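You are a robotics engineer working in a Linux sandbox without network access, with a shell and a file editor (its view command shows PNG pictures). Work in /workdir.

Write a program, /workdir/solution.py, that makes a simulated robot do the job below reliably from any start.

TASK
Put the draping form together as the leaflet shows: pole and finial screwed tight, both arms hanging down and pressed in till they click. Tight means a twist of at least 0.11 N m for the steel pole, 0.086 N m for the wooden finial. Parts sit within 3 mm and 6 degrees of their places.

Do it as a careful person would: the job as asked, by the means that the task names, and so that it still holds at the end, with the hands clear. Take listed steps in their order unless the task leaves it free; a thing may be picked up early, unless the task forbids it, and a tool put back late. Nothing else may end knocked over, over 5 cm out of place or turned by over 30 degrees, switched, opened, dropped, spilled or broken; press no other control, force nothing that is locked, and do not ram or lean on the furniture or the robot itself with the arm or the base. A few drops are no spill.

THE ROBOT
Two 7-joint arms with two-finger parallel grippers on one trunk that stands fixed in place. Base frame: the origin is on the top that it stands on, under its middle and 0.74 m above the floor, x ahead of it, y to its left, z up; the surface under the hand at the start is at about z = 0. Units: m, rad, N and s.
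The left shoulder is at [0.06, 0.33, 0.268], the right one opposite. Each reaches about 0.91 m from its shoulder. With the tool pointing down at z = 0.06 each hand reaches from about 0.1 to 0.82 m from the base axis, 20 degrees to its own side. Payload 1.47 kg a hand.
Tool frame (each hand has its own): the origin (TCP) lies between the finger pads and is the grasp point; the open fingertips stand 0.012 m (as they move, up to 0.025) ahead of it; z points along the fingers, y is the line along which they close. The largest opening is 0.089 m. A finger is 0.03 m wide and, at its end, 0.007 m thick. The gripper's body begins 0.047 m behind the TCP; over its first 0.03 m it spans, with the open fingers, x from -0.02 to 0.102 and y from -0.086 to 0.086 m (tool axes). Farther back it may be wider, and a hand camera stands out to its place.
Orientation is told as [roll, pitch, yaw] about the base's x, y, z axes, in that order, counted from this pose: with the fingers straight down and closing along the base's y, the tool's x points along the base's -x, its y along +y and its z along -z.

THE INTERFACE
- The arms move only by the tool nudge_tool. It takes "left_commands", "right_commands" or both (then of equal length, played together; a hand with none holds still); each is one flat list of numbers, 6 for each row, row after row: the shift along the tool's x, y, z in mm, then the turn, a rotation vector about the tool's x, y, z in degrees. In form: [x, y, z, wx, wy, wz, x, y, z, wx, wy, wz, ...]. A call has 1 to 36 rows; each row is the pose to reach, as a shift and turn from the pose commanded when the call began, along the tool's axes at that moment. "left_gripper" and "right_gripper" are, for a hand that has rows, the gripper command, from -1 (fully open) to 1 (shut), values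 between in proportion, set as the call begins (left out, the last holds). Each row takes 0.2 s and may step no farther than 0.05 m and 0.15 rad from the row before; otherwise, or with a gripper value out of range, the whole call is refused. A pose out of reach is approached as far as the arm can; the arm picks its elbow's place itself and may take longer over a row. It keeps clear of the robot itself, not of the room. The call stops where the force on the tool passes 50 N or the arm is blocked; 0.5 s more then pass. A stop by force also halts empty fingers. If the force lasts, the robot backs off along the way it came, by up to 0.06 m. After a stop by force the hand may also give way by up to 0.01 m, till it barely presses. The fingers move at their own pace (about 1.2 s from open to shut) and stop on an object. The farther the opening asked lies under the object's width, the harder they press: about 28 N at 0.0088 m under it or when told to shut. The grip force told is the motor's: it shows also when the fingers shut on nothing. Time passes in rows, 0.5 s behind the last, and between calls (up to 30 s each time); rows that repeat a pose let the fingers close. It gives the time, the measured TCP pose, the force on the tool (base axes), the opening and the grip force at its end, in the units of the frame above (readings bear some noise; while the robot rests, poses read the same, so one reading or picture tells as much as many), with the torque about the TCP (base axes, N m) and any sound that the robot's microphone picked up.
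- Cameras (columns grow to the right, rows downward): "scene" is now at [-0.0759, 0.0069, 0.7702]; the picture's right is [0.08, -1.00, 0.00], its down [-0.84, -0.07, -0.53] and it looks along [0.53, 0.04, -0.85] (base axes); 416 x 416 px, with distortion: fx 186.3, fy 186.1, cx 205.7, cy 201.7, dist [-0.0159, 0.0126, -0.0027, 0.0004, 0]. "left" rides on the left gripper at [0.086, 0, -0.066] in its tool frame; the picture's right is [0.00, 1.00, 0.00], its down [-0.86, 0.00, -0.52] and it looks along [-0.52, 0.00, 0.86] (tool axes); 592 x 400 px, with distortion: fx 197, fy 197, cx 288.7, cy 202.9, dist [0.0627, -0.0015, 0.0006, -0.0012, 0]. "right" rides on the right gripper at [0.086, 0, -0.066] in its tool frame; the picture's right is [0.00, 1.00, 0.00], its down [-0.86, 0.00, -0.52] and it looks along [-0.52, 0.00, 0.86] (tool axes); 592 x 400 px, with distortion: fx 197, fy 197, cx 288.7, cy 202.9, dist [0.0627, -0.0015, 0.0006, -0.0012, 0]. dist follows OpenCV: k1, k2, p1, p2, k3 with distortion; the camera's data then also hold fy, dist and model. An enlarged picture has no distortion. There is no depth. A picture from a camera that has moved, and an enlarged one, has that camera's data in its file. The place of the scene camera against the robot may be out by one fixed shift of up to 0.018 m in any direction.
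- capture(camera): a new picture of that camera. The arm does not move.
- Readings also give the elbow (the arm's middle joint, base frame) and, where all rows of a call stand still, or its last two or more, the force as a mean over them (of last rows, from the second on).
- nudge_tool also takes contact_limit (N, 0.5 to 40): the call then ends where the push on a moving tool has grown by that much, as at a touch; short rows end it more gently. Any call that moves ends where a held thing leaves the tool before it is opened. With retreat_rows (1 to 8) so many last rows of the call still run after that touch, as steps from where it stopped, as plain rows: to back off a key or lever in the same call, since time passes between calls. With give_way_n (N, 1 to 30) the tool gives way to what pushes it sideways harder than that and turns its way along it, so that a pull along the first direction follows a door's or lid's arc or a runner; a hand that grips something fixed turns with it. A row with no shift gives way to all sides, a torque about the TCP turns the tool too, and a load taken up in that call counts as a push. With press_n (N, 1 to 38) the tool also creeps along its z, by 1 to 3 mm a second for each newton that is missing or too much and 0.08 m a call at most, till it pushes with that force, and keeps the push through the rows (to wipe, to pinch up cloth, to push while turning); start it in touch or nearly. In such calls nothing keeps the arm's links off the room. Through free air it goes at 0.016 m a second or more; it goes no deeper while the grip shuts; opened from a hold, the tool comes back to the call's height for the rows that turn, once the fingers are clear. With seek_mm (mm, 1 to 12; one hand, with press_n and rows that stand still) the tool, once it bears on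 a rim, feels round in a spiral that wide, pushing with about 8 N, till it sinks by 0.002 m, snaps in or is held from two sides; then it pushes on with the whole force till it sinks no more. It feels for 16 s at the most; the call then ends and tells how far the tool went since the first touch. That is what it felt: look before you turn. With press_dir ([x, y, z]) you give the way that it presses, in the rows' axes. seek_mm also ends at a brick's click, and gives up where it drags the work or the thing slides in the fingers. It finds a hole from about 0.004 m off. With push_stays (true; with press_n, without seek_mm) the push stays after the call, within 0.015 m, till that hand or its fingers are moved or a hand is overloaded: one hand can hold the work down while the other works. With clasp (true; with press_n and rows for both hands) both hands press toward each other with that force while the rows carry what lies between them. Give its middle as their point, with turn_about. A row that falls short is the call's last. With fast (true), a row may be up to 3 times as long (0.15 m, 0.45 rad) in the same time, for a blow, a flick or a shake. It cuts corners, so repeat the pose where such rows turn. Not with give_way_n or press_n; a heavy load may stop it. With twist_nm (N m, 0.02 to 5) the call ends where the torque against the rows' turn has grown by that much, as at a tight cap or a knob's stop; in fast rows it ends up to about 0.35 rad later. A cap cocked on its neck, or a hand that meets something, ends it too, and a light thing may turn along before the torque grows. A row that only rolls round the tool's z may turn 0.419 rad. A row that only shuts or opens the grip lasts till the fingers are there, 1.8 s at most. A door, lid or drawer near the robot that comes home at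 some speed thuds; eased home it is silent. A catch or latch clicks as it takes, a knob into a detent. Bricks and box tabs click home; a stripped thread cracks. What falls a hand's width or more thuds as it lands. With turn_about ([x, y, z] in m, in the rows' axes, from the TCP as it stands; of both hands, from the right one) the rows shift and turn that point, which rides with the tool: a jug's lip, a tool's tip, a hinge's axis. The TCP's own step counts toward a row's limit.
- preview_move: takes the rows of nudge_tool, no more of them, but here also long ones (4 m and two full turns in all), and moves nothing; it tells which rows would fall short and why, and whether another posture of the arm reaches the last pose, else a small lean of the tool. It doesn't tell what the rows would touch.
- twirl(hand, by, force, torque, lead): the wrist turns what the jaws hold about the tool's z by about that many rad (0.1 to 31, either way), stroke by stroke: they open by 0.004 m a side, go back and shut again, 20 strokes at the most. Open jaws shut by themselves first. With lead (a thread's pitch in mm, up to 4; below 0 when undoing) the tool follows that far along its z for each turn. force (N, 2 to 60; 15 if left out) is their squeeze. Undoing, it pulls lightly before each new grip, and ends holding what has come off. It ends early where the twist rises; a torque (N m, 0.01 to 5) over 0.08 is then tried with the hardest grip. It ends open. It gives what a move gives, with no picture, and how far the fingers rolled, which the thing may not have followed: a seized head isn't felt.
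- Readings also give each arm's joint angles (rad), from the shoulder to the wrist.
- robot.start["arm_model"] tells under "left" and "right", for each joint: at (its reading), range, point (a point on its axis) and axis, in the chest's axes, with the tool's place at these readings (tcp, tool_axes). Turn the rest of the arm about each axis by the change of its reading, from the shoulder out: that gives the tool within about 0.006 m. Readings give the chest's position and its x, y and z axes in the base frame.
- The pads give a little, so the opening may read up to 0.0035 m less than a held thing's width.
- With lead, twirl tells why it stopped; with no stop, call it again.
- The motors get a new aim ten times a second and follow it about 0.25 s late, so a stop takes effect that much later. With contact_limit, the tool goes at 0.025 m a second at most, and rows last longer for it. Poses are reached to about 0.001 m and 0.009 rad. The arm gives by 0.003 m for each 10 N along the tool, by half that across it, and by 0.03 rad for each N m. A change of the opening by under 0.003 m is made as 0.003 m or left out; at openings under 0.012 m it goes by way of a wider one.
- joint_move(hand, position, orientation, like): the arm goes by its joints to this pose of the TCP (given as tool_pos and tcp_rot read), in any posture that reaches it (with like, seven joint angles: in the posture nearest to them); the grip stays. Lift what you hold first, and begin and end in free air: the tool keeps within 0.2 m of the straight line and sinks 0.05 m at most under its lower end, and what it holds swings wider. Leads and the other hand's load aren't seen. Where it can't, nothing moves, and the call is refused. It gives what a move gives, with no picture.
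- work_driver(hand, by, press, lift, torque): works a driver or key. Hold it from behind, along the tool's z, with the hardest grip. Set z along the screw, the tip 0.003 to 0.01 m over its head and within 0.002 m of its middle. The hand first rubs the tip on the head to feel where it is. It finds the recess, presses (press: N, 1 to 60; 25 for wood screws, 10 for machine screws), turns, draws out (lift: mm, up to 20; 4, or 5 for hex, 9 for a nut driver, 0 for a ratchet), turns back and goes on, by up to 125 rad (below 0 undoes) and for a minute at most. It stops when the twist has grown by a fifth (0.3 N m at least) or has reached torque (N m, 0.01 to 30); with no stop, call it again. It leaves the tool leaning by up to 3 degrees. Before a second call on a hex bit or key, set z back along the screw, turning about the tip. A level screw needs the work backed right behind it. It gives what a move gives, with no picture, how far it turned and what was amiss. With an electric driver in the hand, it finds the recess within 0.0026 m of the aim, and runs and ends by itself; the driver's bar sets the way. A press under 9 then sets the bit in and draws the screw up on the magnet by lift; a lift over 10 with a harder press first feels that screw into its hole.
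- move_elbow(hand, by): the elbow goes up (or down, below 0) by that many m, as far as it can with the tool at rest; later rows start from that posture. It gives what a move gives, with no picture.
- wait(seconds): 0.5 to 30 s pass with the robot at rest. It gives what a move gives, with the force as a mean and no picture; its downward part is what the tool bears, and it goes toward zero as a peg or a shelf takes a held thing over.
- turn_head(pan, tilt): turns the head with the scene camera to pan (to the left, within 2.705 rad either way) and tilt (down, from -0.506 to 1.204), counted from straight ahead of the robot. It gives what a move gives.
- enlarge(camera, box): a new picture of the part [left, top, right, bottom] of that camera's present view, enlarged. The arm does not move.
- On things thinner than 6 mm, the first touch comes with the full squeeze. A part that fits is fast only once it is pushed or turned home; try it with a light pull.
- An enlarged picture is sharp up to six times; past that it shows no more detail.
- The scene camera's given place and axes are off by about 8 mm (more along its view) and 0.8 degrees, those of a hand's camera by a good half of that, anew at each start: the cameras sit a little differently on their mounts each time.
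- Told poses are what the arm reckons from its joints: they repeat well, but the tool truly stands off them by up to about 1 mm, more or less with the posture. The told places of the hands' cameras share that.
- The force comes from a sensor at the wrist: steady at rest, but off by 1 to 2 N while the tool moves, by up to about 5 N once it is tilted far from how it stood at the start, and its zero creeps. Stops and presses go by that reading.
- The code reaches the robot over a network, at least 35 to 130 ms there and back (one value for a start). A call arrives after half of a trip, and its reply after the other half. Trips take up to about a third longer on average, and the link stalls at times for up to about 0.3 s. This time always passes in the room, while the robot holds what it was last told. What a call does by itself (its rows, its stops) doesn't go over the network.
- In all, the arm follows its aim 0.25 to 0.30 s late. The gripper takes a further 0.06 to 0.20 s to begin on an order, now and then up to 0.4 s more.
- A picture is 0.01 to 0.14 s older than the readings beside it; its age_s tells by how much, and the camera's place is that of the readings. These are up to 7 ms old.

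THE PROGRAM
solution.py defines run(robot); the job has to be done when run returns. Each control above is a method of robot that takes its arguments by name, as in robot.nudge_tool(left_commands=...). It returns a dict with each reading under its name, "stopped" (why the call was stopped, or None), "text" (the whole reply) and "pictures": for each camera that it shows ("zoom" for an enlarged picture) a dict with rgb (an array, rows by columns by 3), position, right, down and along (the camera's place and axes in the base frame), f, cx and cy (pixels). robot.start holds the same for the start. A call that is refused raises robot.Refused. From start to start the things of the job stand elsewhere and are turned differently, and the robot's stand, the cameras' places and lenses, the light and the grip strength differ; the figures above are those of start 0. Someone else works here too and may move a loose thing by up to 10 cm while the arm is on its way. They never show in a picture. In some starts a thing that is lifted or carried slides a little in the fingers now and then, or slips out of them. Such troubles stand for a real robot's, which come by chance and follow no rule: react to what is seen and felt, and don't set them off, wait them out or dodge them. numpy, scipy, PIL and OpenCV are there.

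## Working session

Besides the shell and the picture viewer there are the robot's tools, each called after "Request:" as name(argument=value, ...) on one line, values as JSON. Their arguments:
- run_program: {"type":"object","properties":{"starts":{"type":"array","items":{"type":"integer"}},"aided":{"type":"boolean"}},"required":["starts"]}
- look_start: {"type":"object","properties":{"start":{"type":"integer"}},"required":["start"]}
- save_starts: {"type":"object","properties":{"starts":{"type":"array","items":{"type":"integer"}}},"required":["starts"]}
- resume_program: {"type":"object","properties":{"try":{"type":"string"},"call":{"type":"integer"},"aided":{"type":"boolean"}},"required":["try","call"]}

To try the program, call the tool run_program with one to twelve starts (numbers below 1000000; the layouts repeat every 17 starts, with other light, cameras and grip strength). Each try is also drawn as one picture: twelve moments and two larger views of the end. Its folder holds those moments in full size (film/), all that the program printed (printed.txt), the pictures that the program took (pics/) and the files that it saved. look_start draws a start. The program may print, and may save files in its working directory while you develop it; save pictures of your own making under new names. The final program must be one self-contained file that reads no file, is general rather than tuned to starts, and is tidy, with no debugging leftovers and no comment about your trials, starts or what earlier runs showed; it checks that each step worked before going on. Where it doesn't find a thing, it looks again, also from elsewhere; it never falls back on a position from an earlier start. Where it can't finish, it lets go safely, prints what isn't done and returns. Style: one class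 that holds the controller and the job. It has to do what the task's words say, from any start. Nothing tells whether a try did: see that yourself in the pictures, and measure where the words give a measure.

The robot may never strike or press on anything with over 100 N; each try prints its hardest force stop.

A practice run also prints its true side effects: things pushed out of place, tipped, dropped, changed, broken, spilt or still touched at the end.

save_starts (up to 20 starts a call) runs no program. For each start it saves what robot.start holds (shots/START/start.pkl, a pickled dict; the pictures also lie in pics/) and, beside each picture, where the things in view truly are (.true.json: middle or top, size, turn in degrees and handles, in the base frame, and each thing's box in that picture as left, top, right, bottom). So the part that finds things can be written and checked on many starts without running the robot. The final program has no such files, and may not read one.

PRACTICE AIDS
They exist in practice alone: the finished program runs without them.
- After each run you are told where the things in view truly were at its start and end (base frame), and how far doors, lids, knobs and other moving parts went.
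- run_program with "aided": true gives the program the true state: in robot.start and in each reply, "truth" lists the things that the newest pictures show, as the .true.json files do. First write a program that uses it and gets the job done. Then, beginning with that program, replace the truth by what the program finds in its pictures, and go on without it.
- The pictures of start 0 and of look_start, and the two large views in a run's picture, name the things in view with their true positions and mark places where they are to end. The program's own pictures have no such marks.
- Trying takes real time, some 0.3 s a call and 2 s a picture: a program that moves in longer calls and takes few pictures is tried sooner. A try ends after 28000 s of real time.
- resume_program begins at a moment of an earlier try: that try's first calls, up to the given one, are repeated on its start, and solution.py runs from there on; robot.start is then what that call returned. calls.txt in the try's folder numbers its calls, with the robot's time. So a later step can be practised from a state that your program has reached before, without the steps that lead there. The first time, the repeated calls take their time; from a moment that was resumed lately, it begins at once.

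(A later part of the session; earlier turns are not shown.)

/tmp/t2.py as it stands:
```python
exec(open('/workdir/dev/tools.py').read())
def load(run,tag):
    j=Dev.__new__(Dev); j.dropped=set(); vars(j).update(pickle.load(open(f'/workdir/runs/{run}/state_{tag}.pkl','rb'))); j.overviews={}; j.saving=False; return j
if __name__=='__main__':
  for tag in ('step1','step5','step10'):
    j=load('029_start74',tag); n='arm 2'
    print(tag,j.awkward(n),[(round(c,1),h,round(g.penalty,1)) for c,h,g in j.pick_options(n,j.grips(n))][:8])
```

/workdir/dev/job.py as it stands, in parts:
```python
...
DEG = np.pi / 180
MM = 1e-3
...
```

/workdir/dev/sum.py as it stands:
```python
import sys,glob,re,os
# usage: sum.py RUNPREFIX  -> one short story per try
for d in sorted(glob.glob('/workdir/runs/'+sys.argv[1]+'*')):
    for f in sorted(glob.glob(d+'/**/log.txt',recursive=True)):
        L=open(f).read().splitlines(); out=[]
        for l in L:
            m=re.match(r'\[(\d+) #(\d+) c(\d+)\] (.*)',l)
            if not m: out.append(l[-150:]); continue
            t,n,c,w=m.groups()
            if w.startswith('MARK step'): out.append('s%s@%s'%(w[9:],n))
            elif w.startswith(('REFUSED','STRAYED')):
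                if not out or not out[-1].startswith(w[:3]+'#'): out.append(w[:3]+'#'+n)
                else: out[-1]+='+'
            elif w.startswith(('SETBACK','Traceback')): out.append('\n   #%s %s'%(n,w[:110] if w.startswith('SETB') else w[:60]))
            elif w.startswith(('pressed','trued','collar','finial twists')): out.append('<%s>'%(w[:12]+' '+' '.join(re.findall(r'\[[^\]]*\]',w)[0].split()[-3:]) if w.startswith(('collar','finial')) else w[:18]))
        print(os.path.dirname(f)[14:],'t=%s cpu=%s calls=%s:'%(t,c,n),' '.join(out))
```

Request:
run_program(starts=[85,88,89,90,94,108])

```text
start 85: the program ran to its end; ended at 1465 s after 808 calls; force stops 0; side effects: none; picture: runs/037_start85/film.png
truly, at the start (base frame, m): cast iron foot middle [0.277, -0.034, 0.022], turned -37.0 degrees; ring pincushion middle [0.385, 0.065, 0.012], turned -106.0 degrees; skirt cage middle [0.24, 0.32, 0.039], turned -46.0 degrees; linen torso middle [0.459, -0.081, 0.131], turned -43.0 degrees; neck plate middle [0.354, -0.226, 0.005], turned 175.0 degrees; steel pole middle [0.187, 0.171, 0.119], turned -70.0 degrees; wooden finial middle [0.177, 0.022, 0.013], turned -39.0 degrees; padded arm middle [0.564, -0.344, 0.016], turned 143.0 degrees; padded arm middle [0.511, -0.183, 0.016], turned 138.0 degrees; draping form leaflet middle [0.475, 0.361, 0.133], turned -72.0 degrees; peg block middle [0.197, 0.143, 0.015], turned -70.0 degrees
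truly, at the end (base frame, m): cast iron foot middle [0.283, -0.03, 0.022], turned -44.0 degrees; ring pincushion middle [0.283, -0.031, 0.058], turned -128.0 degrees; skirt cage middle [0.283, -0.03, 0.131], turned -82.0 degrees; linen torso middle [0.283, -0.03, 0.302], turned -106.0 degrees; neck plate middle [0.284, -0.031, 0.42], turned 140.0 degrees; wooden finial middle [0.284, -0.03, 0.445], turned -90.0 degrees; padded arm middle [0.304, 0.042, 0.28], turned 163.0 degrees; padded arm middle [0.262, -0.103, 0.281], turned -16.0 degrees
the finial: the finial is not where it was
The draping form is put together.

start 88: the program ran to its end; ended at 1479 s after 859 calls; force stops 0; side effects: none; picture: runs/037_start88/film.png
truly, at the start (base frame, m): cast iron foot middle [0.259, -0.057, 0.022], turned 155.0 degrees; ring pincushion middle [0.289, 0.16, 0.012], turned -64.0 degrees; skirt cage middle [0.212, 0.264, 0.039], turned -52.0 degrees; linen torso middle [0.497, -0.044, 0.131], turned -72.0 degrees; neck plate middle [0.208, -0.234, 0.005], turned 37.0 degrees; steel pole middle [0.147, 0.129, 0.119], turned -64.0 degrees; wooden finial middle [0.383, 0.124, 0.013], turned -22.0 degrees; padded arm middle [0.552, -0.253, 0.016], turned 95.0 degrees; padded arm middle [0.396, -0.202, 0.016], turned 101.0 degrees; draping form leaflet middle [0.453, 0.374, 0.133], turned -69.0 degrees; peg block middle [0.16, 0.102, 0.015], turned -64.0 degrees
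truly, at the end (base frame, m): cast iron foot middle [0.258, -0.058, 0.022], turned 155.0 degrees; ring pincushion middle [0.258, -0.058, 0.058], turned -141.0 degrees; skirt cage middle [0.258, -0.058, 0.132], turned -41.0 degrees; linen torso middle [0.257, -0.055, 0.302], turned -119.0 degrees; neck plate middle [0.256, -0.053, 0.42], turned -21.0 degrees; wooden finial middle [0.256, -0.053, 0.445], turned -66.0 degrees; padded arm middle [0.293, 0.01, 0.279], turned 151.0 degrees; padded arm middle [0.22, -0.122, 0.282], turned -29.0 degrees
the torso: the torso slipped out of the fingers
the torso: the torso slipped out of the fingers
the neck plate: the plate slipped out of the fingers
The draping form is put together.

start 89: the program ran to its end; ended at 1448 s after 854 calls; force stops 0; side effects: none; picture: runs/037_start89/film.png
truly, at the start (base frame, m): cast iron foot middle [0.308, 0.157, 0.022], turned 129.0 degrees; ring pincushion middle [0.403, 0.336, 0.012], turned -118.0 degrees; skirt cage middle [0.438, 0.492, 0.039], turned -89.0 degrees; linen torso middle [0.399, -0.057, 0.131], turned 104.0 degrees; neck plate middle [0.17, 0.094, 0.005], turned 179.0 degrees; steel pole middle [0.269, 0.4, 0.119], turned -128.0 degrees; wooden finial middle [0.203, 0.41, 0.013], turned 92.0 degrees; padded arm middle [0.149, -0.192, 0.016], turned 90.0 degrees; padded arm middle [0.238, -0.133, 0.016], turned 30.0 degrees; peg block middle [0.251, 0.376, 0.015], turned -128.0 degrees; draping form leaflet middle [0.678, 0.25, 0.133], turned -114.0 degrees
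truly, at the end (base frame, m): cast iron foot middle [0.309, 0.158, 0.022], turned 128.0 degrees; ring pincushion middle [0.309, 0.158, 0.058], turned -136.0 degrees; skirt cage middle [0.309, 0.159, 0.131], turned -144.0 degrees; linen torso middle [0.31, 0.156, 0.302], turned 116.0 degrees; neck plate middle [0.31, 0.153, 0.42], turned 28.0 degrees; steel pole middle [0.309, 0.158, 0.133], turned -162.0 degrees; wooden finial middle [0.31, 0.152, 0.445], turned 163.0 degrees; padded arm middle [0.276, 0.224, 0.282], turned -154.0 degrees; padded arm middle [0.343, 0.089, 0.279], turned 26.0 degrees
the first arm: the arm 1 slipped out of the fingers
The draping form is put together.

start 90: the program ran to its end; ended at 1342 s after 826 calls; force stops 0; side effects: none; picture: runs/037_start90/film.png
truly, at the start (base frame, m): cast iron foot middle [0.252, -0.086, 0.022], turned 31.0 degrees; ring pincushion middle [0.254, 0.113, 0.012], turned -44.0 degrees; skirt cage middle [0.233, 0.311, 0.039], turned -73.0 degrees; linen torso middle [0.525, -0.103, 0.131], turned -58.0 degrees; neck plate middle [0.353, -0.172, 0.005], turned 89.0 degrees; steel pole middle [0.147, 0.097, 0.119], turned -86.0 degrees; wooden finial middle [0.365, 0.047, 0.015], turned -120.0 degrees; padded arm middle [0.523, -0.36, 0.016], turned 92.0 degrees; padded arm middle [0.357, -0.332, 0.016], turned 122.0 degrees; draping form leaflet middle [0.514, 0.303, 0.133], turned -69.0 degrees; peg block middle [0.149, 0.067, 0.015], turned -86.0 degrees
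truly, at the end (base frame, m): cast iron foot middle [0.251, -0.086, 0.022], turned 31.0 degrees; ring pincushion middle [0.251, -0.086, 0.058], turned 31.0 degrees; skirt cage middle [0.252, -0.086, 0.132], turned 125.0 degrees; linen torso middle [0.249, -0.084, 0.302], turned -129.0 degrees; neck plate middle [0.248, -0.084, 0.42], turned 54.0 degrees; steel pole middle [0.251, -0.086, 0.133], turned -94.0 degrees; wooden finial middle [0.247, -0.083, 0.445], turned 111.0 degrees; padded arm middle [0.201, -0.142, 0.28], turned -39.0 degrees; padded arm middle [0.298, -0.027, 0.281], turned 141.0 degrees
making room: no place was found for the finial
The draping form is put together.

start 94: the program ran to its end; ended at 1423 s after 821 calls; force stops 0; side effects: none; picture: runs/037_start94/film.png
truly, at the start (base frame, m): cast iron foot middle [0.316, -0.084, 0.022], turned -147.0 degrees; ring pincushion middle [0.362, 0.118, 0.012], turned -50.0 degrees; skirt cage middle [0.248, 0.269, 0.039], turned -77.0 degrees; linen torso middle [0.549, -0.103, 0.131], turned -72.0 degrees; neck plate middle [0.441, 0.003, 0.005], turned 30.0 degrees; steel pole middle [0.136, 0.173, 0.119], turned -47.0 degrees; wooden finial middle [0.287, 0.069, 0.015], turned 72.0 degrees; padded arm middle [0.458, -0.34, 0.016], turned 128.0 degrees; padded arm middle [0.389, -0.255, 0.016], turned 124.0 degrees; draping form leaflet middle [0.514, 0.303, 0.133], turned -69.0 degrees; peg block middle [0.157, 0.151, 0.015], turned -47.0 degrees
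truly, at the end (base frame, m): cast iron foot middle [0.315, -0.084, 0.022], turned -148.0 degrees; ring pincushion middle [0.315, -0.084, 0.058], turned -94.0 degrees; skirt cage middle [0.316, -0.084, 0.132], turned -135.0 degrees; linen torso middle [0.312, -0.083, 0.302], turned -121.0 degrees; neck plate middle [0.309, -0.084, 0.42], turned -70.0 degrees; wooden finial middle [0.309, -0.084, 0.445], turned -127.0 degrees; padded arm middle [0.274, -0.148, 0.279], turned -31.0 degrees; padded arm middle [0.351, -0.019, 0.281], turned 149.0 degrees
finding the parts: the left camera could not be checked against the foot
the second arm: the arm 2 is not where it was
The draping form is put together.

start 108: the program ran to its end; ended at 1396 s after 828 calls; force stops 0; side effects: none; picture: runs/037_start108/film.png
truly, at the start (base frame, m): cast iron foot middle [0.176, 0.084, 0.022], turned -94.0 degrees; ring pincushion middle [0.377, 0.151, 0.012], turned -116.0 degrees; skirt cage middle [0.409, 0.381, 0.039], turned -135.0 degrees; linen torso middle [0.367, -0.108, 0.131], turned -105.0 degrees; neck plate middle [0.144, -0.045, 0.005], turned 148.0 degrees; steel pole middle [0.246, 0.294, 0.119], turned -137.0 degrees; padded arm middle [0.112, -0.236, 0.016], turned 81.0 degrees; padded arm middle [0.186, -0.156, 0.016], turned 94.0 degrees; draping form leaflet middle [0.627, 0.2, 0.133], turned -114.0 degrees; peg block middle [0.224, 0.273, 0.015], turned -137.0 degrees
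truly, at the end (base frame, m): cast iron foot middle [0.179, 0.085, 0.022], turned -96.0 degrees; ring pincushion middle [0.179, 0.084, 0.058], turned -106.0 degrees; skirt cage middle [0.179, 0.085, 0.131], turned 103.0 degrees; linen torso middle [0.177, 0.084, 0.302], turned -145.0 degrees; neck plate middle [0.176, 0.082, 0.42], turned 127.0 degrees; steel pole middle [0.179, 0.085, 0.133], turned -146.0 degrees; wooden finial middle [0.176, 0.082, 0.445], turned 110.0 degrees; padded arm middle [0.24, 0.127, 0.282], turned 125.0 degrees; padded arm middle [0.116, 0.041, 0.279], turned -55.0 degrees
The draping form is put together.
```

```bash
cd /workdir; python3 dev/sum.py 037; cat > /tmp/t14.py <<'E'
exec(open('/tmp/t2.py').read().split("if __name__")[0])
import glob,os
for d in sorted(glob.glob('/workdir/runs/03[47]*')):
    run=os.path.basename(d); out=[]
    for tag in ('finial_on','step9','step10','step11'):
        if not os.path.exists(f'{d}/state_{tag}.pkl'): continue
        j=load(run,tag); T=j.things['torso']; F=j.things['foot'][:3,3]
        loc=lambda v:(T[:3,:3].T@v)[:2]
        out.append('%s base %s lean %s'%(tag[-5:],(loc(T[:3,3]-F)/MM-0*loc(Z)).round(1) if 0 else (loc((T[:3,3]-F)*(1,1,0))/MM).round(1),(-loc(Z)/DEG).round(1)))
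    print(run[-7:],' | '.join(out))
E
python3 /tmp/t14.py
```

```text
037_start108 t=1391 cpu=187 calls=823: s0@89 s1@243 s2@288 <collar 36 [0 0.137 0.159 0.2121]> s3@309 s4@374 s5@417 s6@423 s7@471 s8@514 <finial twist 0.05 0.25 0.22]> s9@570 <pressed True 1.303> s10@695 REF#744++ <pressed True 0.131> s11@822
037_start85 t=1458 cpu=288 calls=801: s0@84 s1@143 s2@188 <collar 19 [0 0.119 0.147 0.1543]> s3@219 s4@277 s5@326 s6@332 s7@380 s8@428 
   #450 SETBACK the finial the finial is not where it was <finial twist 0 0.17 0.16]> s9@559 REF#643++ <pressed True 0.202> s10@687 <pressed True 0.533> s11@800
037_start88 t=1474 cpu=244 calls=854: s0@81 s1@159 <trued up 0.08772 [> s2@220 <collar 27 [0 0.1417 0.2014 0.1849]> s3@241 s4@299 s5@351 s6@392 
   #416 SETBACK the torso the torso slipped out of the fingers 
   #438 SETBACK the torso the torso slipped out of the fingers s7@487 
   #511 SETBACK the neck plate the plate slipped out of the fingers s8@552 <finial twist 0.08 0.17 0.19]> s9@610 <pressed True 0.449> s10@729 <pressed True 1.257> s11@853
037_start89 t=1444 cpu=233 calls=844: s0@84 s1@98 s2@141 <collar 45 [0 0.1484 0.1847 0.1535]> s3@164 s4@214 s5@259 REF#286+++ s6@333 s7@381 s8@431 <finial twist 0.11 0.18 0.17]> s9@485 
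   #548 SETBACK the first arm the arm 1 slipped out of the fingers <pressed True 0.593> s10@711 REF#765++ <pressed True 0.763> s11@843
037_start90 t=1339 cpu=197 calls=825: s0@76 
   #107 SETBACK making room no place was found for the finial s1@209 s2@261 <collar 36 [0 0 0.2209 0.1796]> s3@285 s4@347 s5@397 s6@406 s7@458 s8@506 <finial twist 0.01 0.19 0.2]> s9@568 <pressed True 0.132> s10@691 <pressed True 1.346> s11@823
037_start94 t=1417 cpu=643 calls=814: 
   #29 SETBACK finding the parts the left camera could not be checked against the foot s0@102 s1@161 s2@216 <collar 24 [0 0 0.1536 0.1846]> s3@240 s4@307 s5@359 s6@368 s7@419 s8@467 <finial twist 0.1 0.17 0.25]> s9@523 REF#577 <pressed True -0.95> s10@649 
   #688 SETBACK the second arm the arm 2 is not where it was REF#727+ <pressed True -0.42> s11@812
start81 al_on base [0.5 0.5] lean [ 0.7 -0. ] | step9 base [ 0.9 -0.1] lean [0.7 0.2] | tep10 base [-0.1 -1.1] lean [1.3 0. ] | tep11 base [-0.6  0.3] lean [-1.3 -0.2]
start82 al_on base [-0.8  1. ] lean [ 0.5 -0.5] | step9 base [-2.3  0.4] lean [ 0.8 -0.8] | tep10 base [ 0.3 -0.7] lean [0.5 0.6] | tep11 base [-1.2 -1.5] lean [-1.  -0.1]
start83 al_on base [-1.   1.1] lean [ 0.2 -0.3] | step9 base [-2.   1.1] lean [ 1.6 -0.4] | tep10 base [ 1.5 -2.5] lean [-1.4  1.1] | tep11 base [0.5 2.2] lean [ 0.6 -0.3]
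start84 al_on base [-1.6 -1.8] lean [0.4 1. ] | step9 base [-2.1  1.3] lean [ 0.7 -0.6] | tep10 base [-2.3 -1.7] lean [1.2 0.1] | tep11 base [-2.6 -0.7] lean [ 0.8 -0.6]
start86 al_on base [0.6 0.2] lean [-0.1  0. ] | step9 base [1.1 1.1] lean [-1.   0.3] | tep10 base [0.8 0.2] lean [0.6 0.8] | tep11 base [-6.4  4.2] lean [ 0.5 -1.7]
start91 al_on base [1.2 1.3] lean [0.5 0. ] | step9 base [-0.3  2. ] lean [ 0.6 -0.2] | tep10 base [-2.4 -6.3] lean [ 0.2 -0.3]
tart108 al_on base [-1.9  1.9] lean [ 0.7 -1.1] | step9 base [-1.4  0.4] lean [ 0.6 -1. ] | tep10 base [-0.3  2.6] lean [ 0.9 -1.3] | tep11 base [-3.1  2.9] lean [ 0.8 -0.2]
start85 al_on base [-0.9  0.3] lean [0.4 0.1] | step9 base [-1.7 -0.6] lean [ 0.5 -0.6] | tep10 base [-0.2 -0.4] lean [1.1 0.7] | tep11 base [-0.1 -3.4] lean [-0.2 -0. ]
start88 al_on base [2.  1.2] lean [-0.3 -0.5] | step9 base [2.1 3.3] lean [-0.5 -1.2] | tep10 base [-0.6 -3.9] lean [0.5 1.1] | tep11 base [1.4 3.9] lean [-0.8 -1.3]
start89 al_on base [-0.4 -0.1] lean [ 0.7 -0.6] | step9 base [-0.   0.2] lean [ 0.9 -0.6] | tep10 base [-0.7  0.7] lean [-0.1 -1. ] | tep11 base [ 1.5 -2.3] lean [-1.1  0.4]
start90 al_on base [-1.6 -0.6] lean [-0.5  1.4] | step9 base [ 1.3 -1.9] lean [-2.   0.6] | tep10 base [-1.9  0.4] lean [1.1 1.5] | tep11 base [1.7 0.8] lean [ 0.1 -1.7]
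start94 al_on base [1.2 0.5] lean [-0.3  0.2] | step9 base [0.1 1.2] lean [-0.2 -0.6] | tep10 base [ 1.2 -3. ] lean [0.1 1.6] | tep11 base [-1.7  0.6] lean [ 0.8 -1.4]
```

```bash
cd /workdir; ls; wc -l src/*.py; cat dev/build.py; cat dev/devbase.py; cat dev/e8.py; ls runs | tail -5
```

```text
dev
pics
runs
shots
solution.py
src
start0
   121 src/00_head.py
    38 src/05_shapes.py
   166 src/07_parts.py
    37 src/10_class.py
   448 src/20_robot.py
   329 src/30_vision.py
   323 src/35_finding.py
   375 src/40_handling.py
   322 src/60_job.py
   273 src/70_arms.py
    65 src/80_run.py
  2497 total
import sys,glob,base64,zlib
parts=[open(f).read() for f in sorted(glob.glob('/workdir/src/*.py'))]
s=''.join(parts)
open('/workdir/dev/job.py','w').write(s)
for f in sys.argv[1:]:
    s+='\n\n'+('STATE=%r\n'%base64.b64encode(zlib.compress(open(f,'rb').read())) if f.endswith('.pkl') else open(f).read())
open('/workdir/solution.py','w').write(s)
compile(s,'solution.py','exec')
import pickle, time, base64, zlib, traceback
np.set_printoptions(precision=4, suppress=True, linewidth=160)
NAMES={'cast iron foot':'foot','ring pincushion':'ring','skirt cage':'cage','linen torso':'torso','neck plate':'plate','steel pole':'pole','wooden finial':'finial','padded arm':'arm','draping form leaflet':'leaflet','peg block':'block'}
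LYING_ARM = frame((-.005, -.0764, .0237), (-.499, -.019, .866), (.867, 0, .499))
def bright(rgb): return np.ascontiguousarray((255*(rgb[:,:,::-1]/255.)**.7).astype(np.uint8))
def draw(j,view,guesses,label='',sc=1):
    im=bright(view.rgb)
    if sc!=1: im=cv2.resize(im,None,fx=sc,fy=sc,interpolation=cv2.INTER_CUBIC)
    P=[inverse(j.eye(view))@(view.tools[g.hand]@g.pose if g.hand else g.pose) for g in guesses]
    B=[place(p,g.skin.triangles) for p,g in zip(P,guesses)]
    for k,(g,p) in enumerate(zip(guesses,P)):
        e,s,n=j.outline(view,g.skin,p,B[:k]+B[k+1:]+j.screens(view,[n for q in guesses for n in q.names]))
        E=g.skin.edges[e]; uv=j.pixels(view.lens,place(p,E[:,0]+s[:,None]*(E[:,1]-E[:,0])))
        for u in (uv+.5)*sc-.5: cv2.circle(im,tuple(np.rint(u*16).astype(int)),10,[(0,0,255),(0,255,0),(255,0,255)][k%3],-1,cv2.LINE_AA,4)
    cv2.putText(im,label,(3,14),0,.45,(0,255,255),1)
    return im
def fmt(x):
    if isinstance(x,np.ndarray): return '['+' '.join('%.4g'%v for v in np.round(x,4).ravel() if 1)+']' if np.abs(x).max()<1.0 else '['+' '.join('%.2f'%v for v in x.ravel())+']'
    if isinstance(x,(float,np.floating)): return '%.4g'%x
    return str(x)
class Dev(DrapingFormJob):
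    calls=0; fits=0; saving=True; quiet=False
    def note(self,*w):
        line='[%.0f #%d c%.0f] '%(self.now['time_s'],self.calls,time.process_time())+' '.join(fmt(x) for x in w)
        if self.saving: open('log.txt','a').write(line+'\n')
        if not self.quiet: print(line)
    def call(self,control,**a):
        r=super().call(control,**a); self.calls+=1
        if self.saving: open('replies.txt','a').write('#%d %s %s\n%s\n'%(self.calls,control,{k:v for k,v in a.items() if 'commands' not in k},r['text']))
        return r
    def fit(self,views,guesses,*a,**k):
        super().fit(views,guesses,*a,**k)
        if self.saving and not self.searching:
            self.fits+=1
            for i,v in enumerate(views):
                cv2.imwrite('fit_%04d_%03d_%d.jpg'%(self.calls,self.fits,i),draw(self,v,guesses,'#%d '%self.calls+' '.join('%s %.2f'%(g.names[0],g.score) for g in guesses)))
    searching=False
    def best_fit(self,views,guesses,*a,**k):
        s,self.searching=self.searching,True
        try: g=super().best_fit(views,guesses,*a,**k)
        finally: self.searching=s
        if self.saving and not s:
            self.fits+=1; cv2.imwrite('fit_%04d_%03d_b.jpg'%(self.calls,self.fits),draw(self,views[0],[g],'#%d best %s %.2f'%(self.calls,g.names[0],g.score)))
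        return g
    def record(self,v):
        if self.saving:
            w={k:x for k,x in vars(v).items() if k not in('rgb','tints','slopes')}; w['jpg']=cv2.imencode('.jpg',v.rgb,[cv2.IMWRITE_JPEG_QUALITY,96,cv2.IMWRITE_JPEG_SAMPLING_FACTOR,cv2.IMWRITE_JPEG_SAMPLING_FACTOR_444])[1]
            pickle.dump((w,{k:x for k,x in vars(self).items() if k in('things','mounts','held','now','form','table','walls','arms','lost')}),open('rec_%04d.pkl'%self.calls,'wb'))
        return v
    def zoom(self,*a,**k): return self.record(super().zoom(*a,**k))
    def panorama(self,*a,**k): return self.record(super().panorama(*a,**k))
    def search(self,view,name,*a,**k):
        self.searching=True
        try: G=super().search(view,name,*a,**k)
        finally: self.searching=False
        if self.saving:
            self.fits+=1; cv2.imwrite('fit_%04d_%03d_s.jpg'%(self.calls,self.fits),draw(self,view,G[:1],'#%d search %s '%(self.calls,name)+' '.join('%.2f'%g.merit for g in G[:4])))
        return G
    def confirmed(self,view,name):
        self.searching=True
        try: return super().confirmed(view,name)
        finally: self.searching=False
    def mark(self,tag):
        self.note('MARK',tag)
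        if self.saving: pickle.dump({k:v for k,v in vars(self).items() if k not in('robot','overviews','until')},open('state_%s.pkl'%tag,'wb'))
        if tag==self.until: raise StopIteration
    until=None
    def part(self,first,last=None):
        self.quiet=True; self.until='step%s'%last
        try: self.work(first)
        except StopIteration: print('reached',self.until)
        except Exception: self.note(traceback.format_exc()); print(traceback.format_exc()[-900:])
    @classmethod
    def restore(cls,robot,blob):
        j=cls.__new__(cls); j.dropped=set(); j.girths=dict(left=.005,right=.005); vars(j).update(pickle.loads(zlib.decompress(base64.b64decode(blob)))); j.robot=robot; j.overviews={}
        j.now.update({k:v for k,v in robot.start.items() if k!='pictures'}); return j
    def load_truth(self):
        k=0
        for t in self.now['truth']:
            n=NAMES[t['name']]
            if n=='arm': k+=1; n='arm %d'%k
            z=t['foot_top_z'][0] if n=='pole' else t['centre'][2] if n=='finial' else 0
            self.things[n]=shift(t['centre'][0],t['centre'][1],z)@turn(Z*t['yaw']*DEG)@(LYING_ARM if n[:3]=='arm' else np.eye(4))
        L=self.things['leaflet']
        self.walls=[box((-2,.13,0),(2,1,2),L),box((.9,-2,0),(2,2,2),L)]
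    def from_truth(self,name):
        self.capture('scene')
        t=[t for t in self.now['truth'] if NAMES[t['name']]==name][0]
        self.things[name]=shift(t['centre'][0],t['centre'][1],0)@turn(Z*t['yaw']*DEG)
        if name=='finial':
            c=np.array(t['centre']); h='left' if c[1]>self.things['foot'][1,3] else 'right'; self.park(OTHER[h])
            vs=[self.look_at(h,c,.035,self.lookouts(c,[.2],[60*DEG,75*DEG],AROUND),[name])]; G=[]; s=self.saving; self.saving=False
            for a in AROUND[::2]:
                T=self.resting(name,turn(Z*a)@turn(Y*t['tilt']*DEG),c); G.append(self.guess(name,T,(4,4,.5,3,3,15),pivot=shift(c))); self.fit(vs,G[-1:],(30,20,14,8,4,2.5))
            self.saving=s; g=max(G,key=lambda g:g.score); self.note('finial',g.score,g.pose[:3,2]); self.things[name]=g.pose
def run(robot):
    j=Dev(robot); j.quiet=True
    try: j.work()
    except Exception: j.note(traceback.format_exc()); print(traceback.format_exc()[-900:]); j.mark('crash')
037_start85
037_start88
037_start89
037_start90
037_start94
```

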